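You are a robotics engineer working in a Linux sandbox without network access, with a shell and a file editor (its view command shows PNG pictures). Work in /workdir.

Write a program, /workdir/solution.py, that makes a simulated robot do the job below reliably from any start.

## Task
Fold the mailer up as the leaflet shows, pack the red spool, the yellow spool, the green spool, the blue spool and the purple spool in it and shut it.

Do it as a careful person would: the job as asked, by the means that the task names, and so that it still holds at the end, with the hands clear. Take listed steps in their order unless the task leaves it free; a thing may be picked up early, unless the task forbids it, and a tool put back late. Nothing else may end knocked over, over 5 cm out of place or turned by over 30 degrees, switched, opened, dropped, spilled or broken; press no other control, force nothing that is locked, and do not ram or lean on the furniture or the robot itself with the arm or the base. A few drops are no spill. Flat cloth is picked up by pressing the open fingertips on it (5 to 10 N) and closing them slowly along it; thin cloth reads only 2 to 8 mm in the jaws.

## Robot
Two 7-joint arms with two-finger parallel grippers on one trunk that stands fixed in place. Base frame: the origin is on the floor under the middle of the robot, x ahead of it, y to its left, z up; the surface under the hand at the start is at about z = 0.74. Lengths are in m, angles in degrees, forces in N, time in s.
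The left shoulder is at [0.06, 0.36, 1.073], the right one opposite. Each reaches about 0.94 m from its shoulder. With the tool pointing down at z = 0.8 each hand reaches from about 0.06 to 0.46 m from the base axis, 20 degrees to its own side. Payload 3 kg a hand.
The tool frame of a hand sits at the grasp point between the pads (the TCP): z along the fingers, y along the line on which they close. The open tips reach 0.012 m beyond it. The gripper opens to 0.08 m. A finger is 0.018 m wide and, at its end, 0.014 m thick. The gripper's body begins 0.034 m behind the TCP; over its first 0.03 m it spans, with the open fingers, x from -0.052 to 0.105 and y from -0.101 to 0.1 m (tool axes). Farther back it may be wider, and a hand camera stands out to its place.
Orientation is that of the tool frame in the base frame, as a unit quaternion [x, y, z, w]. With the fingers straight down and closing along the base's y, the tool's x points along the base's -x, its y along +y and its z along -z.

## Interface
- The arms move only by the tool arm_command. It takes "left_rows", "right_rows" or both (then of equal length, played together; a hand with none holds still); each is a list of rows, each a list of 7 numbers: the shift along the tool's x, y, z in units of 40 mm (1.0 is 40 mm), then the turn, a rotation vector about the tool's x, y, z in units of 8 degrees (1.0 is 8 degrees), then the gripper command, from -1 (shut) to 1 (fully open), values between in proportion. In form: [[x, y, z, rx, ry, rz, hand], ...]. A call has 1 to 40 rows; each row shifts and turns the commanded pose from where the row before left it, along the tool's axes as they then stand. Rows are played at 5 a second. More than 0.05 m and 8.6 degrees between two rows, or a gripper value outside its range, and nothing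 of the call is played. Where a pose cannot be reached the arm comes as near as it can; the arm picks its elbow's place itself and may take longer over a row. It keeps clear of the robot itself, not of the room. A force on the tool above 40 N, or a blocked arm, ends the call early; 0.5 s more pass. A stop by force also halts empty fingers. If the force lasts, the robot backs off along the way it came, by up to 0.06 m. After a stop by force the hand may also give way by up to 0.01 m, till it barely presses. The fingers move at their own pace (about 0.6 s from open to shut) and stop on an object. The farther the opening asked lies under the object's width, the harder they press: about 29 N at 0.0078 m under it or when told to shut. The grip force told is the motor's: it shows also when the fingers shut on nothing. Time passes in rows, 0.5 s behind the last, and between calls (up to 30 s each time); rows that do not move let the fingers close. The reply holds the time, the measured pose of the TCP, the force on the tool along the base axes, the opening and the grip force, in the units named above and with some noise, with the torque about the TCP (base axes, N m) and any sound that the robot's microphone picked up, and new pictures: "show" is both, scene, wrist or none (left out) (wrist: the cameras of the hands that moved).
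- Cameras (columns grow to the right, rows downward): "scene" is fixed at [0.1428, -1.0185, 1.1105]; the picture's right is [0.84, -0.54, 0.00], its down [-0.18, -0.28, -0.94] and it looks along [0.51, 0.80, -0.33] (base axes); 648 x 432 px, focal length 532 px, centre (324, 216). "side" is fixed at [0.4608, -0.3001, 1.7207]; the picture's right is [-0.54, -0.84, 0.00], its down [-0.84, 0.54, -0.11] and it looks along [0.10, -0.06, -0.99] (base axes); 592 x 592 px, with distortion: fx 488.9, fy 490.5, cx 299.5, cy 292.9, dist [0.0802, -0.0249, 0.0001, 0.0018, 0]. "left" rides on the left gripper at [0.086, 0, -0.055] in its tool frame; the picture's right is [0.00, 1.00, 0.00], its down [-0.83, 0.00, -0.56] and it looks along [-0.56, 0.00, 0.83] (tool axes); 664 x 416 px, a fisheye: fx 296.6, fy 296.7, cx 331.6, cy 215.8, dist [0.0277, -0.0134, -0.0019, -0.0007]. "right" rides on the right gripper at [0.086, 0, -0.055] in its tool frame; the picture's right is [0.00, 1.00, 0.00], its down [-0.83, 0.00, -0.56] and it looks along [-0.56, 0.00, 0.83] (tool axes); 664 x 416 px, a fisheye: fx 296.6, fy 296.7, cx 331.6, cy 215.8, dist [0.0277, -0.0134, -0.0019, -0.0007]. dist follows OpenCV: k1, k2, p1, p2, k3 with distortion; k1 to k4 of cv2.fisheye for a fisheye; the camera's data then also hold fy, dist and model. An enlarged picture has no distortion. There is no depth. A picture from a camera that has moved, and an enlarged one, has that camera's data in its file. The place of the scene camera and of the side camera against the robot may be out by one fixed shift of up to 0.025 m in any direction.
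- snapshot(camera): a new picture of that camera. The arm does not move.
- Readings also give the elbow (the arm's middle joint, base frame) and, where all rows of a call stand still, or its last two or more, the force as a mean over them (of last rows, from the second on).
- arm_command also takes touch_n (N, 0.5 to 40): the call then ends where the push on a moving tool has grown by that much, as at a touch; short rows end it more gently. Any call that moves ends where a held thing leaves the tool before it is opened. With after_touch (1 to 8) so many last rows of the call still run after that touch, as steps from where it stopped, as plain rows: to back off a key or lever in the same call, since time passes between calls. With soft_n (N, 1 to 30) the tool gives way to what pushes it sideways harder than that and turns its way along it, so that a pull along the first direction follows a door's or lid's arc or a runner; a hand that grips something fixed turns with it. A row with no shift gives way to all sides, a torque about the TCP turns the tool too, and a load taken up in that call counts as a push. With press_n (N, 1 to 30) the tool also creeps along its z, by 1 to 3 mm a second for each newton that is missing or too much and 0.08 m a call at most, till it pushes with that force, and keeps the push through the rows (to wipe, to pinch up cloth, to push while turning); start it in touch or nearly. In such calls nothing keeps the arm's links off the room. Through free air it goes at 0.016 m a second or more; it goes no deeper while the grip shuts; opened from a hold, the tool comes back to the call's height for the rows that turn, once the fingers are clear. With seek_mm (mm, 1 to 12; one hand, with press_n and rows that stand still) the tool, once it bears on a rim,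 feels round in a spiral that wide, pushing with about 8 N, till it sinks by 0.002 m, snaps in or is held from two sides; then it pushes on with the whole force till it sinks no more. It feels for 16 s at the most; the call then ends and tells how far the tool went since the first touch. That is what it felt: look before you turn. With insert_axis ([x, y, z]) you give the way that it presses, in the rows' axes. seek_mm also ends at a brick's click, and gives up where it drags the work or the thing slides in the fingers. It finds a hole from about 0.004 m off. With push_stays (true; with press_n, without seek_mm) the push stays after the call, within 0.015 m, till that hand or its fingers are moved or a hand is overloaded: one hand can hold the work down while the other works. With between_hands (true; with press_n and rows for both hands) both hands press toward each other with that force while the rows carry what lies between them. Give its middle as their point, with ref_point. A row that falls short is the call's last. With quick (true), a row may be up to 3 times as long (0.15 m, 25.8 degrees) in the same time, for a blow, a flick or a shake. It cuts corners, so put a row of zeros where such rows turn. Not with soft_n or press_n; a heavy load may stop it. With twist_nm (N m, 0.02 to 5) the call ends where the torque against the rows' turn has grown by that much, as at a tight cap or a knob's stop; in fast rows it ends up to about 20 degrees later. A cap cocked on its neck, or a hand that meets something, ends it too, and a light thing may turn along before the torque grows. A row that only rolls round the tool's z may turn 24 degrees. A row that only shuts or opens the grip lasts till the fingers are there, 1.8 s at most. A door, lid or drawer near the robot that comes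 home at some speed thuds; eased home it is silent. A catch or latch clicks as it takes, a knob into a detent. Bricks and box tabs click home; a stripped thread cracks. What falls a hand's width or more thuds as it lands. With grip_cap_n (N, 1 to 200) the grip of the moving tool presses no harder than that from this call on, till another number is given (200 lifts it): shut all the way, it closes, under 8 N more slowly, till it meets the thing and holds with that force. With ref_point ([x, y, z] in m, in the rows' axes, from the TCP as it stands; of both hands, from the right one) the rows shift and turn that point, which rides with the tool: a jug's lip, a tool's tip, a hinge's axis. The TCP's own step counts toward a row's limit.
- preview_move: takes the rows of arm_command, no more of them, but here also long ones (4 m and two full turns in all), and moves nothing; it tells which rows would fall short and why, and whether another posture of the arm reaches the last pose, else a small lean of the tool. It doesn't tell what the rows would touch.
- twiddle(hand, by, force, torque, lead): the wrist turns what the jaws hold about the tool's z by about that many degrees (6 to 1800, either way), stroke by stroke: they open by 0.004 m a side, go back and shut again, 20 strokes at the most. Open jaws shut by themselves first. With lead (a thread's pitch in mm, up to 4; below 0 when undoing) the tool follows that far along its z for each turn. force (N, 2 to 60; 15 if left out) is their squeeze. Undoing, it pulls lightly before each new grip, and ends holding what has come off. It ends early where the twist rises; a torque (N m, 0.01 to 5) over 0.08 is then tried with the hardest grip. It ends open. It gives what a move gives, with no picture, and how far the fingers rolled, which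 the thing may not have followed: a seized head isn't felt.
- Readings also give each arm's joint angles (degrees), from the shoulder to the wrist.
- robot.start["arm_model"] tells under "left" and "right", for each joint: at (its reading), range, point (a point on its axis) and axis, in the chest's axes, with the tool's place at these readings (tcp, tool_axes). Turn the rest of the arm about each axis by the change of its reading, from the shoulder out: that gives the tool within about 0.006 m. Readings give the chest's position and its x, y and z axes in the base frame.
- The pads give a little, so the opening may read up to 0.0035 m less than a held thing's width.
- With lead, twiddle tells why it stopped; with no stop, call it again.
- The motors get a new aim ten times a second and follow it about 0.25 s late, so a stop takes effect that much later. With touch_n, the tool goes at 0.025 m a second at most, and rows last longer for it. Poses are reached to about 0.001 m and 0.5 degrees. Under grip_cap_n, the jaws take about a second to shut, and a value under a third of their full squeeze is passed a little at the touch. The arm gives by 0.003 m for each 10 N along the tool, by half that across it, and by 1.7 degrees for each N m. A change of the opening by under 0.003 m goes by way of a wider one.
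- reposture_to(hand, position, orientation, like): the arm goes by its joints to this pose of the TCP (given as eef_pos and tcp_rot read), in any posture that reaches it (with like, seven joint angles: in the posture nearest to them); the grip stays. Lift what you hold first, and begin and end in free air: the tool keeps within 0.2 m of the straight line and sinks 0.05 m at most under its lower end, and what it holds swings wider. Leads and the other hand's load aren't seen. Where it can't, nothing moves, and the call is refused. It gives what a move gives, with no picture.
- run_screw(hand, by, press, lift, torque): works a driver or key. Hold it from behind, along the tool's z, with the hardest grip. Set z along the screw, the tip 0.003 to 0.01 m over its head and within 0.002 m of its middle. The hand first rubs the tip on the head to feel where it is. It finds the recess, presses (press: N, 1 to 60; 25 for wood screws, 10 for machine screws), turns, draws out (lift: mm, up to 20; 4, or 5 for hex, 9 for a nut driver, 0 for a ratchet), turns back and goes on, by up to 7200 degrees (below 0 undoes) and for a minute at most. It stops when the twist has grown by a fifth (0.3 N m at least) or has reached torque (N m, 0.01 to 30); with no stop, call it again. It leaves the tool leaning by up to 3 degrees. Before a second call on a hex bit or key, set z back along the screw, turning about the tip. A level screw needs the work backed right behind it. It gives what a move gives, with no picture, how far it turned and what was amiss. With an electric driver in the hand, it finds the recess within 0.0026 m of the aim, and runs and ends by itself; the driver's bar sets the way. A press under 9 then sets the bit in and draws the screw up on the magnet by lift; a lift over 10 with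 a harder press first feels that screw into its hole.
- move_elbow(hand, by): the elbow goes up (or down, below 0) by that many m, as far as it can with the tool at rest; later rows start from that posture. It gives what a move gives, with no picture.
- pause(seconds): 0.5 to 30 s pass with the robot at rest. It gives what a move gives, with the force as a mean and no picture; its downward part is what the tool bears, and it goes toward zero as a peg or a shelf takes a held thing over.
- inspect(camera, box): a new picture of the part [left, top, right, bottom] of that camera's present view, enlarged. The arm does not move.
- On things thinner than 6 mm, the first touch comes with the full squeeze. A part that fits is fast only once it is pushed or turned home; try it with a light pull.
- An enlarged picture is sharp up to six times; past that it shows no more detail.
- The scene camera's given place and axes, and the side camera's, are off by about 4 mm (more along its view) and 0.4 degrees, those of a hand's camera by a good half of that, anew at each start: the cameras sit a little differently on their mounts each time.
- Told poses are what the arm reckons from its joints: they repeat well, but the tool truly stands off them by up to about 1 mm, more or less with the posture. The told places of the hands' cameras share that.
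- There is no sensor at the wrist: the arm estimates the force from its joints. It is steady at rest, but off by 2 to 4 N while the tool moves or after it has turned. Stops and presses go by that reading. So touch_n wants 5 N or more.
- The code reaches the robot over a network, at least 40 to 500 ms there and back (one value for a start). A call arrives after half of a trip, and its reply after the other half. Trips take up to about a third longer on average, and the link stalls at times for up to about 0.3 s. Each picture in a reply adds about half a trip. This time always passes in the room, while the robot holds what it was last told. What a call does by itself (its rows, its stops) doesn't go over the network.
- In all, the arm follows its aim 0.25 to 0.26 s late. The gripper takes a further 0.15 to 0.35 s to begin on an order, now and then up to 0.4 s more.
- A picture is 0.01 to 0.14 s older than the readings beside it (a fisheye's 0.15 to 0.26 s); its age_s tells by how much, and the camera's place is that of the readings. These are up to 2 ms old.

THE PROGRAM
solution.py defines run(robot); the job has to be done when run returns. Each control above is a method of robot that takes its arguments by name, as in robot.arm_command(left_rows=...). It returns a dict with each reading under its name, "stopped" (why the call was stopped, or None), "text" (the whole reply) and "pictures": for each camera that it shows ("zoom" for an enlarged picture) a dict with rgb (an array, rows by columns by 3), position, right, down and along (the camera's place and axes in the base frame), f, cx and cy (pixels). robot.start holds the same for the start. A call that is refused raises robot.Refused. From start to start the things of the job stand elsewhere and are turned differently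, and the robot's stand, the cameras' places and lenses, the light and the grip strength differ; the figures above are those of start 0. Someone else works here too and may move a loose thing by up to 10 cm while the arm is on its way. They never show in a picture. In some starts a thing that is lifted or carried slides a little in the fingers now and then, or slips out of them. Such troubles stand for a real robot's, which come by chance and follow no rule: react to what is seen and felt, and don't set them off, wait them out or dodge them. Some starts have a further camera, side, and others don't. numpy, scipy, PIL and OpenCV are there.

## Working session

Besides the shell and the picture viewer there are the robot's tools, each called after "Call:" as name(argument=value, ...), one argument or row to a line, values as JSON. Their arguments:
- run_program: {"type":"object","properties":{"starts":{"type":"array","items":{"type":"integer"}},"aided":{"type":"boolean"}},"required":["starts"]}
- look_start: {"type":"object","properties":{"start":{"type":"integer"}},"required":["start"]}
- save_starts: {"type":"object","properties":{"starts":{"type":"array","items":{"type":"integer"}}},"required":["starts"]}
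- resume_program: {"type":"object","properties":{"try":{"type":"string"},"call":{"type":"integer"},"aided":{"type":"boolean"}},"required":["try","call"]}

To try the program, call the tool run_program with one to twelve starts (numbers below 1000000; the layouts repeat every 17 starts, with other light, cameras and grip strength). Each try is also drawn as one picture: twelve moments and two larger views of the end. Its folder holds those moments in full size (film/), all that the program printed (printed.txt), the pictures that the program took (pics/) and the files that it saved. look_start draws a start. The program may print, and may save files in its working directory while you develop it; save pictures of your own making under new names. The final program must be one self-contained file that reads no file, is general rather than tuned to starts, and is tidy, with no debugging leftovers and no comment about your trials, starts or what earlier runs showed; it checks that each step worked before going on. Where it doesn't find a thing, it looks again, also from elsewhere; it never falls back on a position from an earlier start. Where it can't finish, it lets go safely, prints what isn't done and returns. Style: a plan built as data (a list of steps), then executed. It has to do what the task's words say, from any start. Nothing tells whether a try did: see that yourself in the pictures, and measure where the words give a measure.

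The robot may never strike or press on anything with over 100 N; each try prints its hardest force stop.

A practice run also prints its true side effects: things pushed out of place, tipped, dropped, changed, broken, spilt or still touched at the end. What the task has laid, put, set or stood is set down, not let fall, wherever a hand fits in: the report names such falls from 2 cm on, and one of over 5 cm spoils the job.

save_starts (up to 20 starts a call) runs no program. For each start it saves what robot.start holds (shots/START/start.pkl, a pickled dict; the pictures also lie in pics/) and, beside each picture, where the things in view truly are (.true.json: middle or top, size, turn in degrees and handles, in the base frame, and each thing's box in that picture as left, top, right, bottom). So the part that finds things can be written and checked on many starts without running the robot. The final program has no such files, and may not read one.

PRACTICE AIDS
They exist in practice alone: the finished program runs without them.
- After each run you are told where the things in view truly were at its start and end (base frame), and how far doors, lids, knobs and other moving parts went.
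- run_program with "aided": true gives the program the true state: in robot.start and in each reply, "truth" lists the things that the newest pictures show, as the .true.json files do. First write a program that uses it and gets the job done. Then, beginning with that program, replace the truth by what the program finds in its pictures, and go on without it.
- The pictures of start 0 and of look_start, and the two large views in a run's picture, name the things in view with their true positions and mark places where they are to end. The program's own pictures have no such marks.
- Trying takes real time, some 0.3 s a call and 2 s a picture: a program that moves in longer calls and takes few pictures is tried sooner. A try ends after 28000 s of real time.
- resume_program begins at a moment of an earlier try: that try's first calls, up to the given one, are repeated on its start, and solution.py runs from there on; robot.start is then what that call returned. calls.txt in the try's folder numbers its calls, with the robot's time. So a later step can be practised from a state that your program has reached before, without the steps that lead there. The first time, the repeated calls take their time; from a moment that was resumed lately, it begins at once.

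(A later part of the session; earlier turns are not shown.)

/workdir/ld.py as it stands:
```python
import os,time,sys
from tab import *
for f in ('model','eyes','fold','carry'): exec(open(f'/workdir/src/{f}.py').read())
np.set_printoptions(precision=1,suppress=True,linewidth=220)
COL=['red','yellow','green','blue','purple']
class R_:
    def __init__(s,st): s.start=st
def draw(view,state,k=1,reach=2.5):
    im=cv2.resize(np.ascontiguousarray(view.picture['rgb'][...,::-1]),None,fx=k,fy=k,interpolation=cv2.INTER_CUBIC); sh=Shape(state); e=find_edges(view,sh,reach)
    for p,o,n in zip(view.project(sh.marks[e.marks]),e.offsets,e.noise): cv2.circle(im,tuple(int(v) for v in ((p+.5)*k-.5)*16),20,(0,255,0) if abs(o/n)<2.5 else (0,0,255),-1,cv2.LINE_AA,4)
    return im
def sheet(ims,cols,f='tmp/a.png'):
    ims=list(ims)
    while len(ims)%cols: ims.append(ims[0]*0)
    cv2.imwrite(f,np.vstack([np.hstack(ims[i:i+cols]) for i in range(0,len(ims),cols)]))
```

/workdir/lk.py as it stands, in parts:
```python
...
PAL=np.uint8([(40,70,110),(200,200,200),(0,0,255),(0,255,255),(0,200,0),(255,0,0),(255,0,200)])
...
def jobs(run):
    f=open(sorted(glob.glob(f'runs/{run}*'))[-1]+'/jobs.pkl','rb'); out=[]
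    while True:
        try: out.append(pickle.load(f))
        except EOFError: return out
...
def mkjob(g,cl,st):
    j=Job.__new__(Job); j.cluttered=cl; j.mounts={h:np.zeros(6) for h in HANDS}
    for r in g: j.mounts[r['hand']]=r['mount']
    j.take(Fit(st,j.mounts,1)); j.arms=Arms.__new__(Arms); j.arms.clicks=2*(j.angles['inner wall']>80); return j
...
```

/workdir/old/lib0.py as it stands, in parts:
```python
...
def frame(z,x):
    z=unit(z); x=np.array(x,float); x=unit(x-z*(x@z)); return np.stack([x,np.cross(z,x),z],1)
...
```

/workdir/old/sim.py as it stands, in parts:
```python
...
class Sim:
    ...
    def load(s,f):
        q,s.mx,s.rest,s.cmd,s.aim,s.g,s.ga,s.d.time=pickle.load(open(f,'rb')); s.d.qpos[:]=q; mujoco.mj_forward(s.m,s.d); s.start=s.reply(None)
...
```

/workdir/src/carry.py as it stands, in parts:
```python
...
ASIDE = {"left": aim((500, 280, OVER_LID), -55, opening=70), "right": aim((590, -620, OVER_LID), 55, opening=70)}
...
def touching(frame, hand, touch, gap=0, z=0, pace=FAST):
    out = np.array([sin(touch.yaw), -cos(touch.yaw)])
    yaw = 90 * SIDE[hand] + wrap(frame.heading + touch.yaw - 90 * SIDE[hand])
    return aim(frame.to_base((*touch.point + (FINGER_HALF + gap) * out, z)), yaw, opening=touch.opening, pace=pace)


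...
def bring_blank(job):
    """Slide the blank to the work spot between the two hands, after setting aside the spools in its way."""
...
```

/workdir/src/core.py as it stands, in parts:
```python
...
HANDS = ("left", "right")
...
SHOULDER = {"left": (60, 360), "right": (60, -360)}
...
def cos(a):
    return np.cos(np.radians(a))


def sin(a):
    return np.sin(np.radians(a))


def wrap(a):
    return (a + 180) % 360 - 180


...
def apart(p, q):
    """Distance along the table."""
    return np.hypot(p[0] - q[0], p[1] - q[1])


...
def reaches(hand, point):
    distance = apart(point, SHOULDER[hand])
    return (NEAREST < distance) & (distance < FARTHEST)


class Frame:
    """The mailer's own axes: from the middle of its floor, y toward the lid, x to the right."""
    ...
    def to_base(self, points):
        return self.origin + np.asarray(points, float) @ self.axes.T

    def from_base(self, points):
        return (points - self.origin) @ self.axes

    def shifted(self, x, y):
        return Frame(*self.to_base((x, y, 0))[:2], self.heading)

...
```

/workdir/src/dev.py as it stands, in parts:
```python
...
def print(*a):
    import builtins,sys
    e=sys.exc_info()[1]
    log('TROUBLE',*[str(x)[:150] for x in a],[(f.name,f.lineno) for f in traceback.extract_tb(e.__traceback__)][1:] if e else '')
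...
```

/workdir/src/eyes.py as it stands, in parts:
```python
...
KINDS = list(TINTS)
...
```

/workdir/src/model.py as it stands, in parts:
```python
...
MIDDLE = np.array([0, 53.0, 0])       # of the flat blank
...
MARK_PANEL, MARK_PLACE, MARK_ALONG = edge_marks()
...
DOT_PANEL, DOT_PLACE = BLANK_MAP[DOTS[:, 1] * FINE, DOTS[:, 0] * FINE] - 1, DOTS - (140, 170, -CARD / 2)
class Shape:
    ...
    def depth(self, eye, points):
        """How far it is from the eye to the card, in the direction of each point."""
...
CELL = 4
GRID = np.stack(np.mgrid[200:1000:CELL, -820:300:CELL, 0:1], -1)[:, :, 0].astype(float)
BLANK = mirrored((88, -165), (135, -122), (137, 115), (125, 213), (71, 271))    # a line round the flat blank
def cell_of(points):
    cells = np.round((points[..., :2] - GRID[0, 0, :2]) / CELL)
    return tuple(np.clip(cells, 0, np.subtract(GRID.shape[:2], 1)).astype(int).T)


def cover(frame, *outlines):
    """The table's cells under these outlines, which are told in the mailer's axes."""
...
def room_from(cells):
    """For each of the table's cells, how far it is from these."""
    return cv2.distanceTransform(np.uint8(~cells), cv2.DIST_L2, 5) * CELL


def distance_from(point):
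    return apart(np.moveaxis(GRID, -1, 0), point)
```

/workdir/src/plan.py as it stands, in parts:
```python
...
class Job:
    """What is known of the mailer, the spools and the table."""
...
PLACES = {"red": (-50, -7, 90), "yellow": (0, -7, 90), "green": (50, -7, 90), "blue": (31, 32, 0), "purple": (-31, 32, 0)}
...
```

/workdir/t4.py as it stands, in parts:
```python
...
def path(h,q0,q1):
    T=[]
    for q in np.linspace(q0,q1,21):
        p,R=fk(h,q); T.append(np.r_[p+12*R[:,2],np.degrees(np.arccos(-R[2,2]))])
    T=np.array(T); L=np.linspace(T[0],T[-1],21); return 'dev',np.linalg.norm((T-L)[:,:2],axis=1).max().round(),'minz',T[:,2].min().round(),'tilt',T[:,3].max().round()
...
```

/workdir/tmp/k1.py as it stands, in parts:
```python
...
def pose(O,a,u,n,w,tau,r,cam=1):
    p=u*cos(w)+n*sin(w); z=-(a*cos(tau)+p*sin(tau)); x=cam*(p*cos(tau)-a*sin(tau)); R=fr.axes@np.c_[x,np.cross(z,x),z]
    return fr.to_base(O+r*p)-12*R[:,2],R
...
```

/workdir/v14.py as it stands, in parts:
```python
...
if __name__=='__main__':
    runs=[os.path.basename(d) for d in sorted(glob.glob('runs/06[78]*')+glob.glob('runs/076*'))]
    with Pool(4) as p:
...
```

```bash
cd /workdir; ls -lt *.py | head -40 | awk '{print $5,$6,$7,$8,$9}' | tr '\n' ';'; echo; grep -l plan_carries *.py; cat tab.py; cat dry.py
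```

```text
1119 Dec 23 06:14 v15.py;411 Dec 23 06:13 v13.py;81345 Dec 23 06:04 solution.py;1150 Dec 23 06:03 v14.py;1916 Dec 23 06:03 lk.py;973 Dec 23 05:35 b3.py;511 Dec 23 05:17 b2.py;503 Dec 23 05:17 b1.py;455 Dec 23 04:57 t3.py;495 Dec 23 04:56 clr.py;700 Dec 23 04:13 mv.py;1714 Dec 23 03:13 t2.py;1401 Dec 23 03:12 v12.py;383 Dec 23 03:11 v4.py;892 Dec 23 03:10 v11.py;2065 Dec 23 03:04 v9.py;1562 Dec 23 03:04 v7.py;825 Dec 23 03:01 v10.py;983 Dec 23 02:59 v8.py;880 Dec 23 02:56 v6.py;1626 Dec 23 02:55 v5.py;1227 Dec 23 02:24 v3.py;653 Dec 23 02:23 v2.py;1264 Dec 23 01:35 x3.py;1228 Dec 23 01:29 x2.py;175 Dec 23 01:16 v1.py;634 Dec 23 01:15 t5.py;1489 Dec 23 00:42 t4.py;379 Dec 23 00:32 ed.py;33 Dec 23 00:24 x1.py;1149 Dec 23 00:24 t1.py;861 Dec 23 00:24 ld.py;3171 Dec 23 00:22 dry.py;1672 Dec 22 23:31 kin.py;1106 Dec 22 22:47 ortho_all.py;830 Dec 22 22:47 tab.py;902 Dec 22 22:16 mont.py;
solution.py
import json,glob,numpy as np,pickle
exec(open('src/core.py').read())
def truth(n):
    T={}
    for f in glob.glob(f'shots/{n}/pics/*.true.json'):
        d=json.load(open(f))
        for t in (d if isinstance(d,list) else d['things']): T[t['name']]=t
    return T
if __name__=='__main__':
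  np.set_printoptions(precision=0,suppress=True)
  for n in range(17):
    T=truth(n); m=T['mailer']; fr=Frame(m['centre'][0]*1e3,m['centre'][1]*1e3,m['yaw']+90)
    L=fr.to_base([-146,48,0]); c=fr.to_base([0,53,0]); s=pickle.load(open(f'shots/{n}/start.pkl','rb'))
    print(n,fr.pose,'mid',c[:2],'Ld',int(np.hypot(L[0]-60,L[1]-360)),*[k[0]+str(np.array(T[k+' spool']['centre'][:2])*1e3) for k in('red','yellow','green','blue','purple') if k+' spool' in T],'side' in s['pictures'],[k for k in T if 'mailer' not in k and 'spool' not in k])
# dry run of the folding steps: records aims, checks IK and footprint
import sys,pickle,numpy as np
from kin import *
for f in ('model','fold'): exec(open(f'src/{f}.py').read())
class FA(Arms):
    def __init__(s): s.aim={h:aim([470,-200-200*SIDE[h],100],90*SIDE[h]) for h in HANDS}; s.rec=[]; s.tag=''
    def trim(s,*h): pass
    def wait(s,t): s.rec.append((s.tag,None,t))
    def opening(s,h): return 9
    def force(s,h): return np.zeros(3)
    def measured(s,h): return s.aim[h]
    def move(s,paths):
        for i in range(max(map(len, paths.values()))):
            g={h:p[min(i,len(p)-1)] for h,p in paths.items()}; n=max(s.row_count(s.aim[h],g[h]) for h in g)
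            tr={h:np.linspace(s.aim[h],g[h],n+1)[1:] for h in g}
            for k in range(n):
                for h in g: s.aim[h]=changed(tr[h][k],opening=g[h][6],pace=FAST)
                s.rec.append((s.tag,dict(s.aim),.2))
        s.rec.append((s.tag,None,.8))
class FJ:
    def __init__(s,fr): s.frame=fr; s.arms=FA(); s.angles={k:0 for k in PANELS}
    def look(s,*h,loose=(),expect={}): s.angles.update(expect)
    def require(s,*a): pass
def dry(pose):
    j=FJ(Frame(*pose))
    for f,*a in [(fold_side,'right'),(fold_side,'left'),(fold_ears,'left'),(fold_ears,'right'),(lift_front,),(roll_front,),(seat_front,),(raise_lid,),(fold_wings_and_flap,),(shut,)]:
        j.arms.tag=f.__name__+' '+' '.join(a); f(j,*a)
    return j
def boxes(o): return [((-9,9),(-o/2-14.5,o/2+14.5),(-6,12)),((-10,10),(-o/2-25,o/2+25),(-34,-24)),((-22,22),(-100,100),(-95,-34)),((-52,-28),(-30,30),(-80,-45)),((70,105),(-17,17),(-75,-45)),((-45,45),(-45,45),(-280,-100))]
def pts(a):
    p,R=tcp_of(a); return p+np.vstack([np.array(np.meshgrid(*[np.linspace(*r,3) for r in b])).reshape(3,-1).T for b in boxes(a[6])])@R.T
if __name__=='__main__':
    j=dry((500,-200,0)); tags=list(dict.fromkeys(r[0] for r in j.arms.rec))
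    import cv2
    im=np.full((350,400,3),255,'u1')
    for t in tags:
        P=j.frame.from_base(np.vstack([pts(r[1][h]) for r in j.arms.rec if r[0]==t and r[1] for h in HANDS]))
        P=np.vstack([P,[0,0,0]]); lo=P[P[:,2]<28]; mid=P[P[:,2]<50]; k=np.argmax(P[:,1]-.3*P[:,2])
        print(t,round(sum(r[2] for r in j.arms.rec if r[0]==t)),'s <28',lo.min(0)[:2],lo.max(0)[:2],'<50',mid.min(0)[:2],mid.max(0)[:2],'leaf',P[k])
        for Q,c in((mid,(255,150,0)),(lo,(0,0,255))):
            for q in Q: cv2.circle(im,(int(200+q[0]/2),int(190-q[1]/2)),1,c,-1)
    for p in PANELS.values(): cv2.polylines(im,[np.int32(np.array(p.outline)*[.5,-.5]+[200,190])],True,(0,0,0))
    cv2.imwrite('tmp/a.png',cv2.resize(im,None,fx=1.5,fy=1.5))
    for pose in ((445,-200,4),(495,-200,4),(495,-250,4),(495,-240,0),(455,-290,0),(475,-290,0),(465,-310,4)):
        j=dry(pose); out=[]
        for h in HANDS:
            D=[]
            for t,a,_ in j.arms.rec:
                if a:
                    p,R=tcp_of(a[h]); v=p-210*R[:,2]-[*SHOULDER[h],333]; ax=v@R[:,2]; D.append((np.hypot(np.linalg.norm(v-ax*R[:,2])-88,ax),t))
            out+=[h,f'{min(D)[0]:.0f} {min(D)[1]}',f'{max(D)[0]:.0f} {max(D)[1]}']
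        print(pose,*out,round(apart(j.frame.to_base((-45,215,0)),SHOULDER['left'])))
```

```bash
cd /workdir && python3 tab.py | sed 's/\. / /g; s/\.\]/]/g; s/  */ /g; s/\[ /[/g' | cut -c1-175; cat > t6.py <<'EOF'
exec(open('lk.py').read())
M={}
for d in sorted(glob.glob('runs/058*')+glob.glob('runs/06[78]*')):
    n=int(d.split('start')[1])%17; M[n]=jobs(os.path.basename(d))[0][2]
pickle.dump(M,open('tmp/maps.pkl','wb')); print(sorted(M))
ims=[]
for n in sorted(M):
    m=M[n]; im=np.full(GRID.shape,255,'u1'); im[m['cluttered']]=(120,120,120); im[cover(Frame(*m['frame']),BLANK)]=(200,220,240)
    for c,p in m['spools'].items(): im[distance_from(p)<19]=PAL[KINDS.index(c)]
    im=np.ascontiguousarray(im[::-1,::-1]); cv2.putText(im,str(n),(5,20),0,.6,(0,0,0),2); im[0]=0; im[:,0]=0; ims.append(im)
sheet(ims,5)
EOF
python3 t6.py
```

```text
0 [587 -308 180] mid [534 -308] Ld 944 r[438 -545] y[402 -618] g[740 -508] b[769 -170] p[532 -100] True []
1 [451 -361 -29] mid [497 -387] Ld 796 r[606 -561] y[467 -573] g[375 -566] b[711 -266] p[515 -152] True ['folded blue t-shirt']
2 [544 -447 -33] mid [588 -476] Ld 932 r[377 -587] y[449 -624] g[522 -638] b[675 -292] p[587 -195] True ['folded blue t-shirt', 'folded yellow t-shirt']
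3 [465 -346 -16] mid [516 -361] Ld 759 r[540 -533] y[314 -585] g[464 -546] b[618 -138] p[477 -128] True []
4 [587 -380 3] mid [640 -377] Ld 819 r[352 -516] y[621 -616] g[451 -551] b[522 -64] p[444 -237] True ['folded blue t-shirt']
5 [584 -377 35] mid [627 -347] Ld 760 r[468 -554] y[396 -531] g[587 -588] b[612 -154] p[476 -188] True ['folded blue t-shirt', 'folded yellow t-shirt']
6 [490 -440 1] mid [543 -439] Ld 807 r[494 -636] y[640 -627] g[374 -618] b[555 -247] p[635 -197] True ['folded blue t-shirt', 'folded yellow t-shirt']
7 [529 -430 9] mid [581 -422] Ld 806 r[423 -673] y[356 -597] g[678 -599] b[481 -254] p[610 -153] True ['folded blue t-shirt', 'folded yellow t-shirt']
8 [534 -403 5] mid [587 -398] Ld 797 r[391 -581] y[681 -585] g[595 -618] b[577 -198] p[498 -95] True ['folded blue t-shirt', 'folded yellow t-shirt']
9 [538 -371 21] mid [587 -352] Ld 744 r[544 -568] y[657 -544] g[420 -554] b[515 -116] p[619 -74] True []
10 [647 -359 -27] mid [694 -383] Ld 925 r[789 -521] y[515 -538] g[712 -536] b[776 -133] p[632 -46] True []
11 [593 -320 22] mid [642 -300] Ld 742 r[451 -486] y[518 -505] g[643 -509] b[473 -162] p[595 -114] True ['dobby lag']
12 [453 -404 2] mid [506 -402] Ld 754 r[384 -607] y[451 -630] g[568 -577] b[529 -220] p[624 -222] True ['folded blue t-shirt', 'folded yellow t-shirt']
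13 [638 -323 19] mid [688 -306] Ld 782 r[615 -530] y[461 -483] g[737 -511] b[524 -137] p[690 -71] True ['dobby lag']
14 [518 -468 32] mid [563 -440] Ld 798 r[350 -667] y[599 -631] g[665 -657] b[525 -258] p[599 -190] True []
15 [524 -366 -4] mid [577 -370] Ld 783 r[421 -538] y[639 -544] g[516 -542] b[607 -81] p[536 -123] True []
16 [546 -307 159] mid [497 -288] Ld 877 r[652 -541] y[749 -528] g[534 -510] b[590 -87] p[785 -151] True []
[0, 1, 2, 3, 4, 5, 6, 7, 8, 9, 10, 11, 12, 13, 14, 15, 16]
```

View /workdir/tmp/a.png

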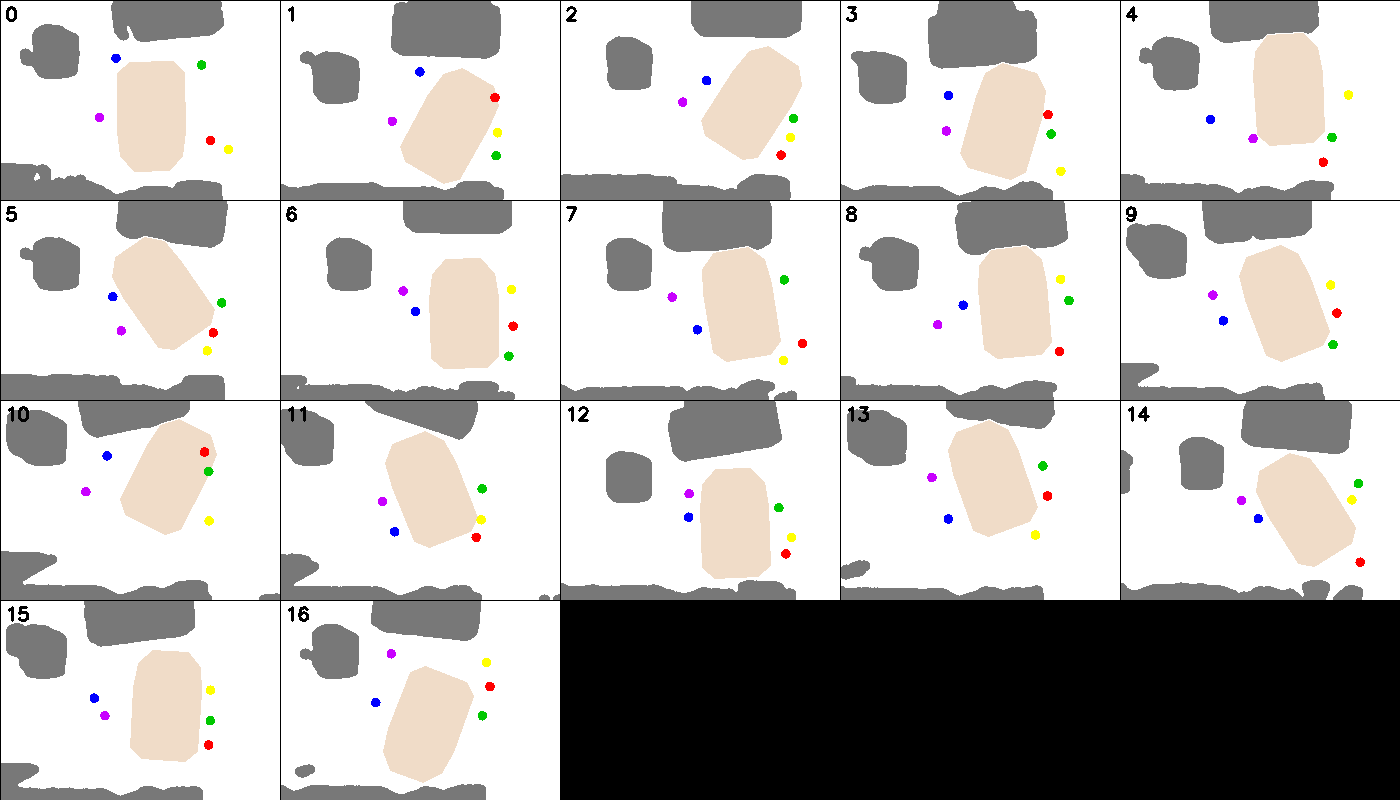

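```bash
cd /workdir && cat > t7.py <<'EOF'
exec(open('lk.py').read())
from collections import Counter
M=pickle.load(open('tmp/maps.pkl','rb'))
mid=lambda m: Frame(*m['frame']).to_base(MIDDLE)[:2]
class FA:
    aim={h:ASIDE[h] for h in HANDS}
    def __getattr__(s,k): return lambda *a,**k: 0
def pick(job,hand,c,yaw):
    job.ev.append('p')
    d=apart(job.spools[c],SHOULDER[hand])
    if not 290<d<800: job.bad.append(f'reach {hand} {d:.0f}')
def put(*a): pass
def slide(job,grip,way):
    job.ev.append('S' if len(grip)>1 else 'h'); job.frame=way[-1]; job.carries.append((grip,way))
Job.look_at_spools=lambda s,h: s.spools
SP={}
_cs=choose_spot
def choose_spot(job):
    if job.n not in SP: SP[job.n]=_cs(job)
    return SP[job.n]
def make(seed,jit=25):
    r=np.random.default_rng(seed); n=seed%17; m=M[n]; j=Job.__new__(Job); j.n=n; j.cluttered=m['cluttered']; j.arms=FA(); j.ev=[]; j.bad=[]; j.carries=[]
    base=np.sum(cover(Frame(*m['frame']),BLANK)&j.cluttered)
    while True:
        c=mid(m)+r.uniform(-jit,jit,2); j.frame=Frame(*c,wrap(r.uniform(-35,35)+180*(r.random()<.25))).shifted(0,-53)
        if seed<17: j.frame=Frame(*m['frame'])
        if np.sum(cover(j.frame,BLANK)&j.cluttered)<base+60: break
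    j.spools={}; rm=room_from(j.cluttered)
    for k in PLACES:
        while True:
            o=M[r.integers(17)]; p=c+o['spools'][k]-mid(o)+r.uniform(-20,20,2)
            if seed<17: p=m['spools'][k]; break
            if 310<p[0]<790 and p[1]>-680 and rm[cell_of(p)]>50 and all(apart(p,q)>70 for q in j.spools.values()) and abs(j.frame.from_base([*p,0])[0])>90: break
        j.spools[k]=p
    j.start=j.frame,dict(j.spools); return j
def test(seed,jit=25):
    j=make(seed,jit)
    try: bring_blank(j)
    except Trouble as t: j.bad.append(str(t)[:22])
    tall=j.cluttered&(GRID[...,0]>500); depth=room_from(~tall); rm=room_from(tall)-depth
    d0=depth[cover(j.start[0],BLANK)].max(); dd=max([depth[cover(p,BLANK)].max() for g,w in j.carries for p in w],default=0)
    if dd>d0+16: j.bad.append(f'blank in {dd:.0f}')
    hd=min([rm[cell_of(touching(p,h,t,8)[:2]+s*np.array([-sin(a),cos(a)]))] for g,w in j.carries for p in w for h,t in g.items() for a in [touching(p,h,t)[3]] for s in(-t.opening/2-10,t.opening/2+10)],default=99)
    if hd<0: j.bad.append(f'hand in {-hd:.0f}')
    for k,p in j.spools.items():
        h='left' if reaches('left',p) and j.frame.from_base([*p,0])[0]<0 else 'right'; d=apart(p,SHOULDER[h])
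        if not 290<d<800: j.bad.append(f'packreach {h} {d:.0f}')
    return j
def pic(j,t):
    im=np.full(GRID.shape,255,'u1'); im[j.cluttered]=(120,120,120); im[cover(j.start[0],BLANK)]=(200,220,240)
    P=lambda p: np.int32((np.array(p)[...,:2]-GRID[0,0,:2])/CELL)[...,::-1]
    for g,w in j.carries:
        for p in w[::6]+w[-1:]: cv2.polylines(im,[P(p.to_base([(x,y,0) for x,y in BLANK]))],True,(190,190,190))
        for h,tt in g.items(): cv2.polylines(im,[P([touching(p,h,tt) for p in w])],False,(255,0,0) if h=='left' else (0,0,255),2)
    for c,p in j.start[1].items(): im[distance_from(p)<10]=PAL[KINDS.index(c)]; im[distance_from(j.spools[c])<19]=PAL[KINDS.index(c)]
    im=np.ascontiguousarray(im[::-1,::-1]); cv2.putText(im,t,(5,190),0,.4,(0,0,0),1); im[0]=0; im[:,0]=0; return im
if __name__=='__main__':
    N=int(sys.argv[1]); ims=[]; C=Counter()
    for s in range(N):
        j=test(s,int(sys.argv[2]) if len(sys.argv)>2 else 25); flip=abs(j.start[0].heading)>90; C['flip' if flip else 'norm']+=1
        if j.bad:
            C[(flip,j.bad[0][:7])]+=1
            if len(ims)<20: ims.append(pic(j,f"{s} {j.start[0].heading:.0f} {' '.join(j.bad)}")); print(s,j.n,j.start[0].pose.round(),''.join(j.ev),j.bad)
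    print(C); sheet(ims,5)
EOF
time python3 t7.py 340
```

```text
19 2 [ 637. -469.  164.] pppphpphpphphphhhhShShShS ["the blank doesn't come", 'blank in 92', 'hand in 72']Traceback (most recent call last):
  File "/workdir/t7.py", line 60, in <module>
    j=test(s,int(sys.argv[2]) if len(sys.argv)>2 else 25); flip=abs(j.start[0].heading)>90; C['flip' if flip else 'norm']+=1
  File "/workdir/t7.py", line 41, in test
    d0=depth[cover(j.start[0],BLANK)].max(); dd=max([depth[cover(p,BLANK)].max() for g,w in j.carries for p in w],default=0)
                                                     ~~~~~~~~~~~~~~~~~~~~~~~~~^^
    return umr_maximum(a, axis, None, out, keepdims, initial, where)
ValueError: zero-size array to reduction operation maximum which has no identity

real	0m5.156s
user	0m5.343s
sys	0m0.016s
```

View /workdir/tmp/a.png

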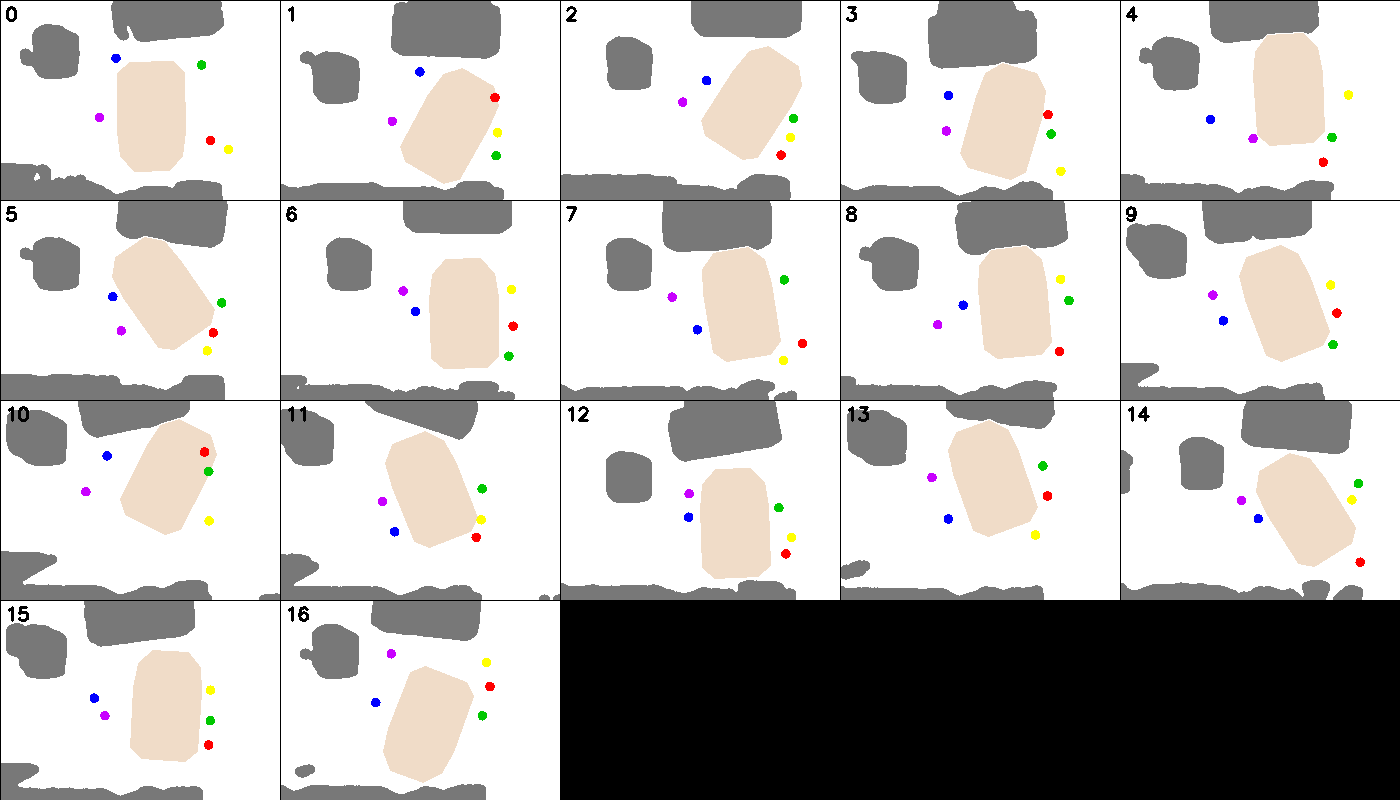

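```bash
cd /workdir && sed -i 's/depth\[cover(p,BLANK)\].max()/depth[cover(p,BLANK)].max(initial=0)/' t7.py && time python3 t7.py 340
```

```text
19 2 [ 637. -469.  164.] pppphpphpphphphhhhShShShS ["the blank doesn't come", 'blank in 92', 'hand in 72']
23 6 [ 600. -455.  154.] ppphphphhhhhhhhhhhhhhhhhh ["the blank doesn't come", 'blank in 91', 'hand in 88']
31 14 [ 617. -488.  149.] ppphphhhhhhhhhhhhhhhhhhhh ["the blank doesn't come", 'blank in 116', 'hand in 58']
58 7 [ 623. -419.  162.] ppphphphhhhSShS ['blank in 92', 'hand in 72']
59 8 [ 545. -358.  -27.] pppphSS ['blank in 36']
65 14 [ 593. -444.  171.] ppphhhShShShShShShShShShS ["the blank doesn't come"]
80 12 [ 473. -398.  -32.] ppphhS ['blank in 20']
98 13 [ 718. -327.  165.] ppphhhhhhhhhhhhhhhhhhhhhh ["the blank doesn't come", 'blank in 106', 'hand in 104']
100 15 [ 644. -378.  165.] pppphpphhhSSS ['blank in 72']
104 2 [ 657. -484.  160.] pppphphphhhhhhhhhhhhhhhhh ["the blank doesn't come", 'blank in 92', 'hand in 91']
107 5 [ 662. -349.  161.] ppphhhhhhhhhhhhhhhhhhhhhh ["the blank doesn't come", 'blank in 96', 'hand in 84']
110 8 [ 529. -353.  -30.] pphhS ['blank in 54']
123 4 [ 699. -417.  160.] ppphphphhhhhhhhhhhhhhhhhh ["the blank doesn't come", 'blank in 128', 'hand in 68']
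126 7 [ 511. -373.  -30.] ppphhS ['blank in 40']
139 3 [ 559. -380.  155.] ppphhhShShShShShShShShShS ["the blank doesn't come", 'blank in 88', 'hand in 13']
146 10 [ 668. -376.  -27.] pphSS ['blank in 51']
156 3 [ 544. -411.  152.] pphphhhhhhhhhhhhhhhhhhhhh ["the blank doesn't come", 'blank in 128', 'hand in 65']
157 4 [ 681. -366.  173.] ppphhhSSS ['blank in 52']
161 8 [ 536. -370.  -18.] ppphS ['blank in 28']
163 10 [ 735. -392.  171.] ppphphphphphhhhhhhhhhhhhh ["the blank doesn't come", 'blank in 106', 'hand in 90']
Counter({'norm': 264, 'flip': 76, (True, 'the bla'): 25, (False, 'blank i'): 16, (True, 'blank i'): 4})
real	1m6.450s
user	1m6.595s
sys	0m0.048s
```

View /workdir/tmp/a.png

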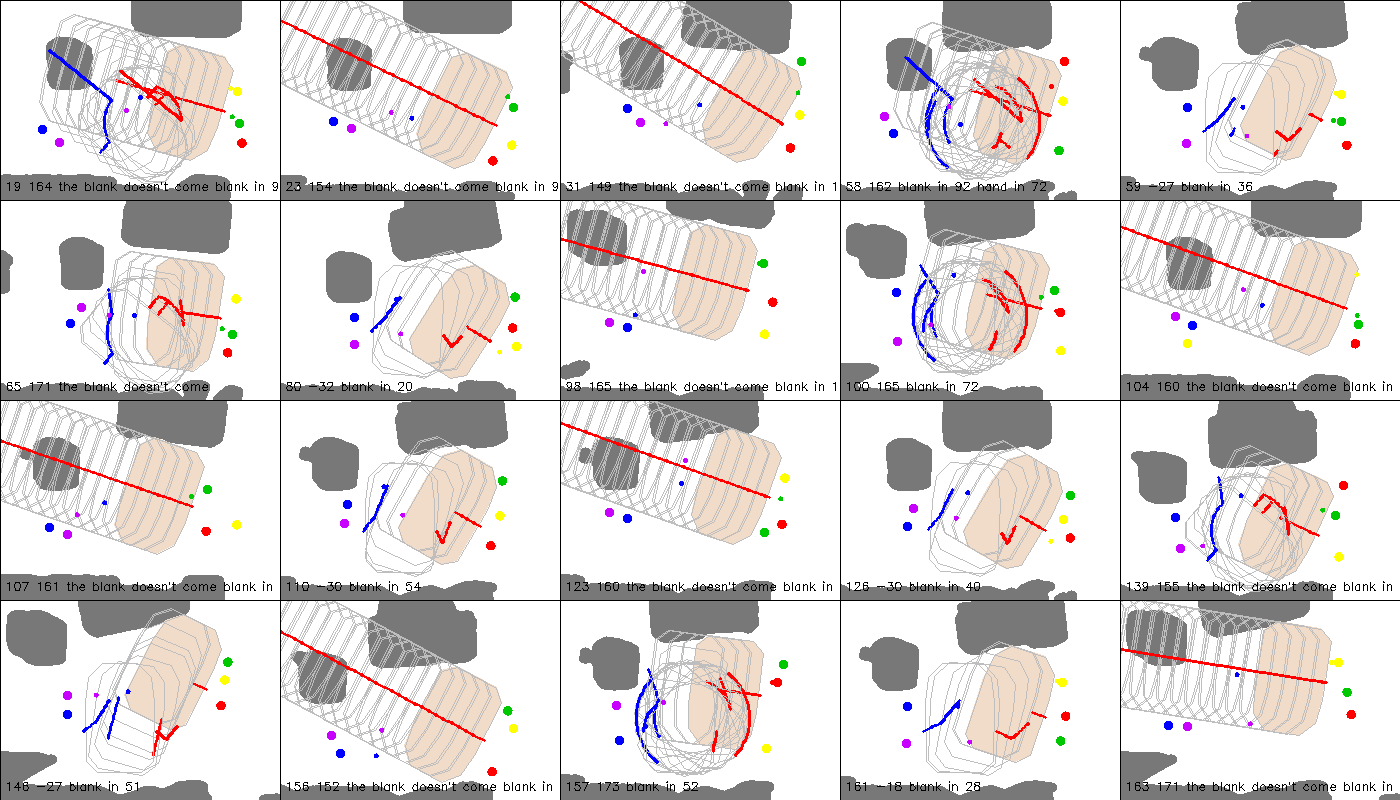

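```bash
cd /workdir; python3 - <<'EOF'
s=open('t7.py').read()
s=s.replace("c=mid(m)+r.uniform(-jit,jit,2); j.frame=Frame(*c,wrap(r.uniform(-35,35)+180*(r.random()<.25))).shifted(0,-53)","c=m['frame'][:2]+r.uniform(-jit,jit,2); j.frame=Frame(*c,wrap(r.uniform(-35,35)+180*flip))")
s=s.replace("    base=np.sum","    flip=r.random()<.4; base=np.sum").replace("-mid(o)","-o['frame'][:2]")
open('t7.py','w').write(s)
EOF
python3 t7.py 340
```

```text
Still running in the background as job /tmp/bash_jobs.1000/b1909c882611 (pid 14455).
```

View /workdir/tmp/a.png

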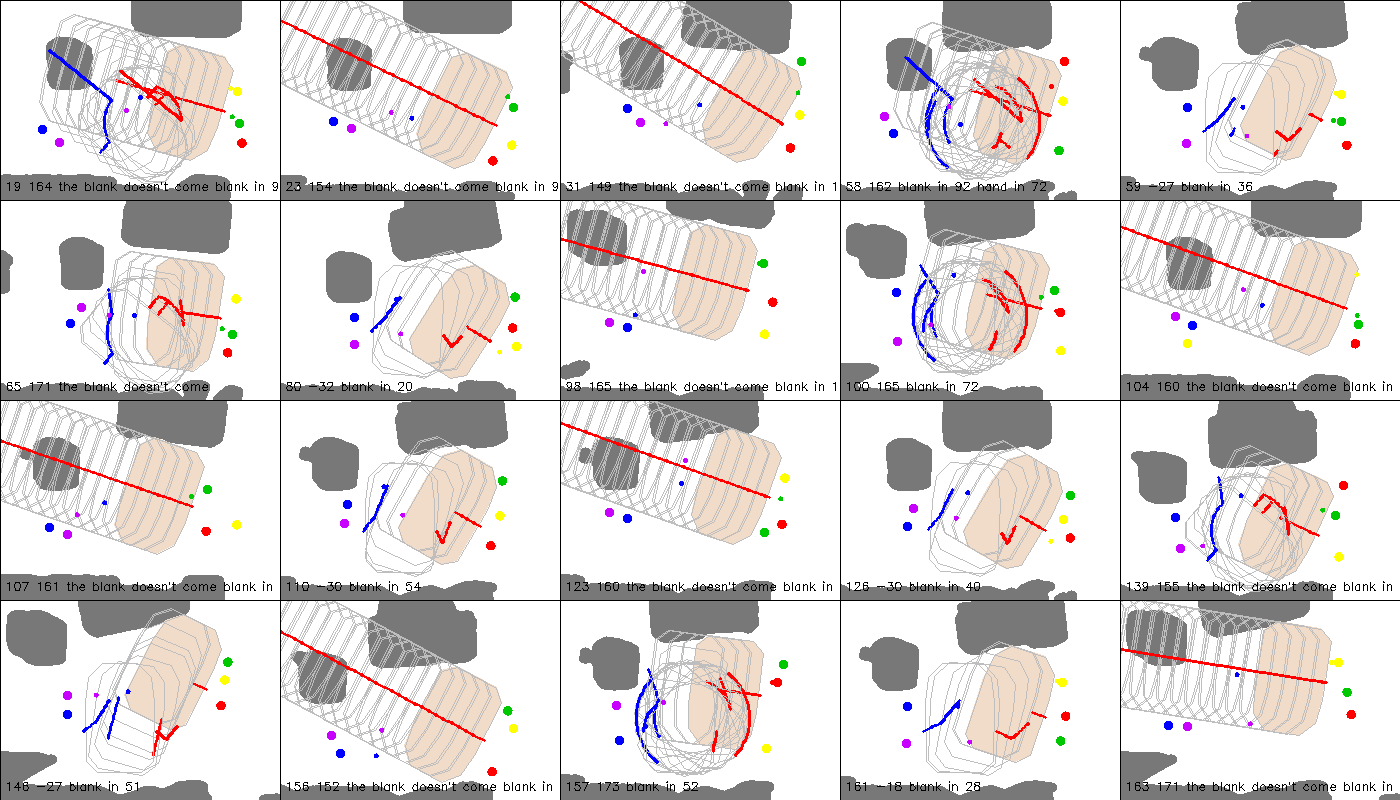

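```bash
cd /workdir && kill -- -$(cat /tmp/bash_jobs.1000/b1909c882611/pid); python3 - <<'EOF'
s=open('t7.py').read()
s=s.replace("    while True:\n        c=m","    for tries in range(200):\n        flip&=tries<20\n        c=m")
s=s.replace("        while True:\n            o=","        for tries in range(999):\n            o=")
open('t7.py','w').write(s)
EOF
timeout 300 python3 t7.py 340
```

```text
19 2 [ 567. -458.  -31.] pppphShSS ['blank in 18']
24 7 [ 533. -427. -154.] pppShShShShShShShShShShSh ["the blank doesn't come"]
36 2 [ 564. -460.  155.] pphpphphphhhhhhhhhhhhhhhh ["the blank doesn't come", 'blank in 92', 'hand in 64']
48 14 [ 528. -446.  156.] ppphphhhShShShShShShShShS ["the blank doesn't come", 'hand in 4']
58 7 [ 549. -443.  160.] ppphpphhhSShS ['blank in 24']
59 8 [ 519. -420.  -35.] pphhSS ['blank in 34']
65 14 [ 540. -461.  165.] pphhhShShShShShShShShShSh ["the blank doesn't come"]
70 2 [ 557. -456. -147.] ppphShShShShShShShShShShS ["the blank doesn't come"]
75 7 [ 551. -418. -150.] ppShShShShShShShShShShShS ["the blank doesn't come"]
91 6 [ 501. -427.  147.] ppphphphphhhhhhhhhhhhhhhh ["the blank doesn't come", 'blank in 91', 'hand in 63']
94 9 [ 553. -361.  148.] pphphphphhhhhhhhhhhhhhhhh ["the blank doesn't come", 'blank in 100', 'hand in 78']
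109 7 [ 534. -445.  -24.] pppphShSS ['blank in 46']
112 10 [ 665. -344.  146.] ppphhhhhhhhhhhhhhhhhhhhhh ["the blank doesn't come", 'blank in 136', 'hand in 76']
116 14 [ 537. -442. -148.] pppphShShShShShShShShShSh ["the blank doesn't come"]
143 7 [ 510. -433.  -26.] ppphhhS ['blank in 66']
144 8 [ 513. -413.  -29.] pppphhSS ['blank in 32']
150 14 [ 540. -451.  168.] ppphhShShShShShShShShShSh ["the blank doesn't come"]
157 4 [ 606. -385.  159.] pphhphhhSSS ['blank in 60', 'hand in 56']
167 14 [ 526. -462.  156.] ppphhhhhShShShShShShShShS ["the blank doesn't come", 'blank in 41', 'hand in 36']
184 14 [ 526. -459.  146.] pphhhhhhhhhhhhhhhhhhhhhhh ["the blank doesn't come", 'blank in 88', 'hand in 76']
Counter({'norm': 263, 'flip': 77, (True, 'the bla'): 23, (False, 'blank i'): 13, (True, 'blank i'): 3})
```

```bash
cd /workdir && for d in runs/058* runs/067*; do echo -n "$(basename $d) L$(( ${d##*start} % 17 )): "; sed 's/  */ /g' $d/log.txt | awk '/## bring/{f=1} /## calib/{f=0} f' | grep look | sed -E 's/ look[0-9]+ ([lr]+) .*\] ([-0-9,]+).*/\1:\2/' | tr '\n' ' ' | cut -c1-200; echo; done | grep .; python3 - <<'EOF'
exec(open('ld.py').read())
print(DOT_PLACE.mean(0), np.sqrt(DOT_PLACE.var(0).sum()), len(MARK_PLACE))
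EOF
```

```text
058_start119 L0: lr:587,-308,-180 lr:570,-179,-129 lr:570,-180,-129 lr:495,-185,-39 lr:494,-186,-39 lr:476,-179,0 
058_start120 L1: lr:453,-360,-29 lr:474,-179,0 
058_start121 L2: r:545,-446,-33 r:580,-400,-35 lr:581,-400,-35 lr:553,-369,-32 r:553,-369,-31 r:586,-319,-33 lr:587,-319,-33 lr:551,-297,-29 lr:551,-297,-29 lr:475,-199,-3 
058_start122 L3: lr:466,-346,-16 lr:445,-170,3 
058_start124 L5: lr:584,-377,35 lr:475,-180,0 
058_start129 L10: lr:648,-359,-27 lr:551,-305,-22 lr:551,-305,-22 lr:475,-179,-0 
058_start133 L14: r:518,-465,32 r:490,-416,31 lr:490,-416,31 lr:476,-228,-9 
058_start135 L16: lr:546,-307,159 lr:568,-181,-129 lr:567,-183,-129 
067_start140 L4: lr:588,-380,3 lr:515,-316,2 lr:515,-316,3 lr:476,-180,-0 
067_start142 L6: lr:490,-439,1 lr:474,-199,-3 
067_start143 L7: r:530,-429,9 r:525,-371,8 lr:525,-371,8 lr:475,-200,-3 
067_start144 L8: lr:535,-402,5 lr:475,-179,0 
067_start145 L9: lr:539,-371,21 lr:474,-181,0 
067_start147 L11: lr:594,-319,22 lr:474,-180,0 
067_start148 L12: lr:452,-403,2 lr:465,-210,-3 
067_start149 L13: lr:639,-324,19 lr:476,-180,-0 
067_start151 L15: lr:523,-366,-4 lr:476,-181,0 
067_start152 L16: lr:545,-306,159 lr:567,-178,-128 lr:568,-179,-128 lr:494,-187,-39 lr:495,-187,-39 lr:476,-178,0 
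[ 0.  48.8  1.4] 138.12188796200218 1752
```

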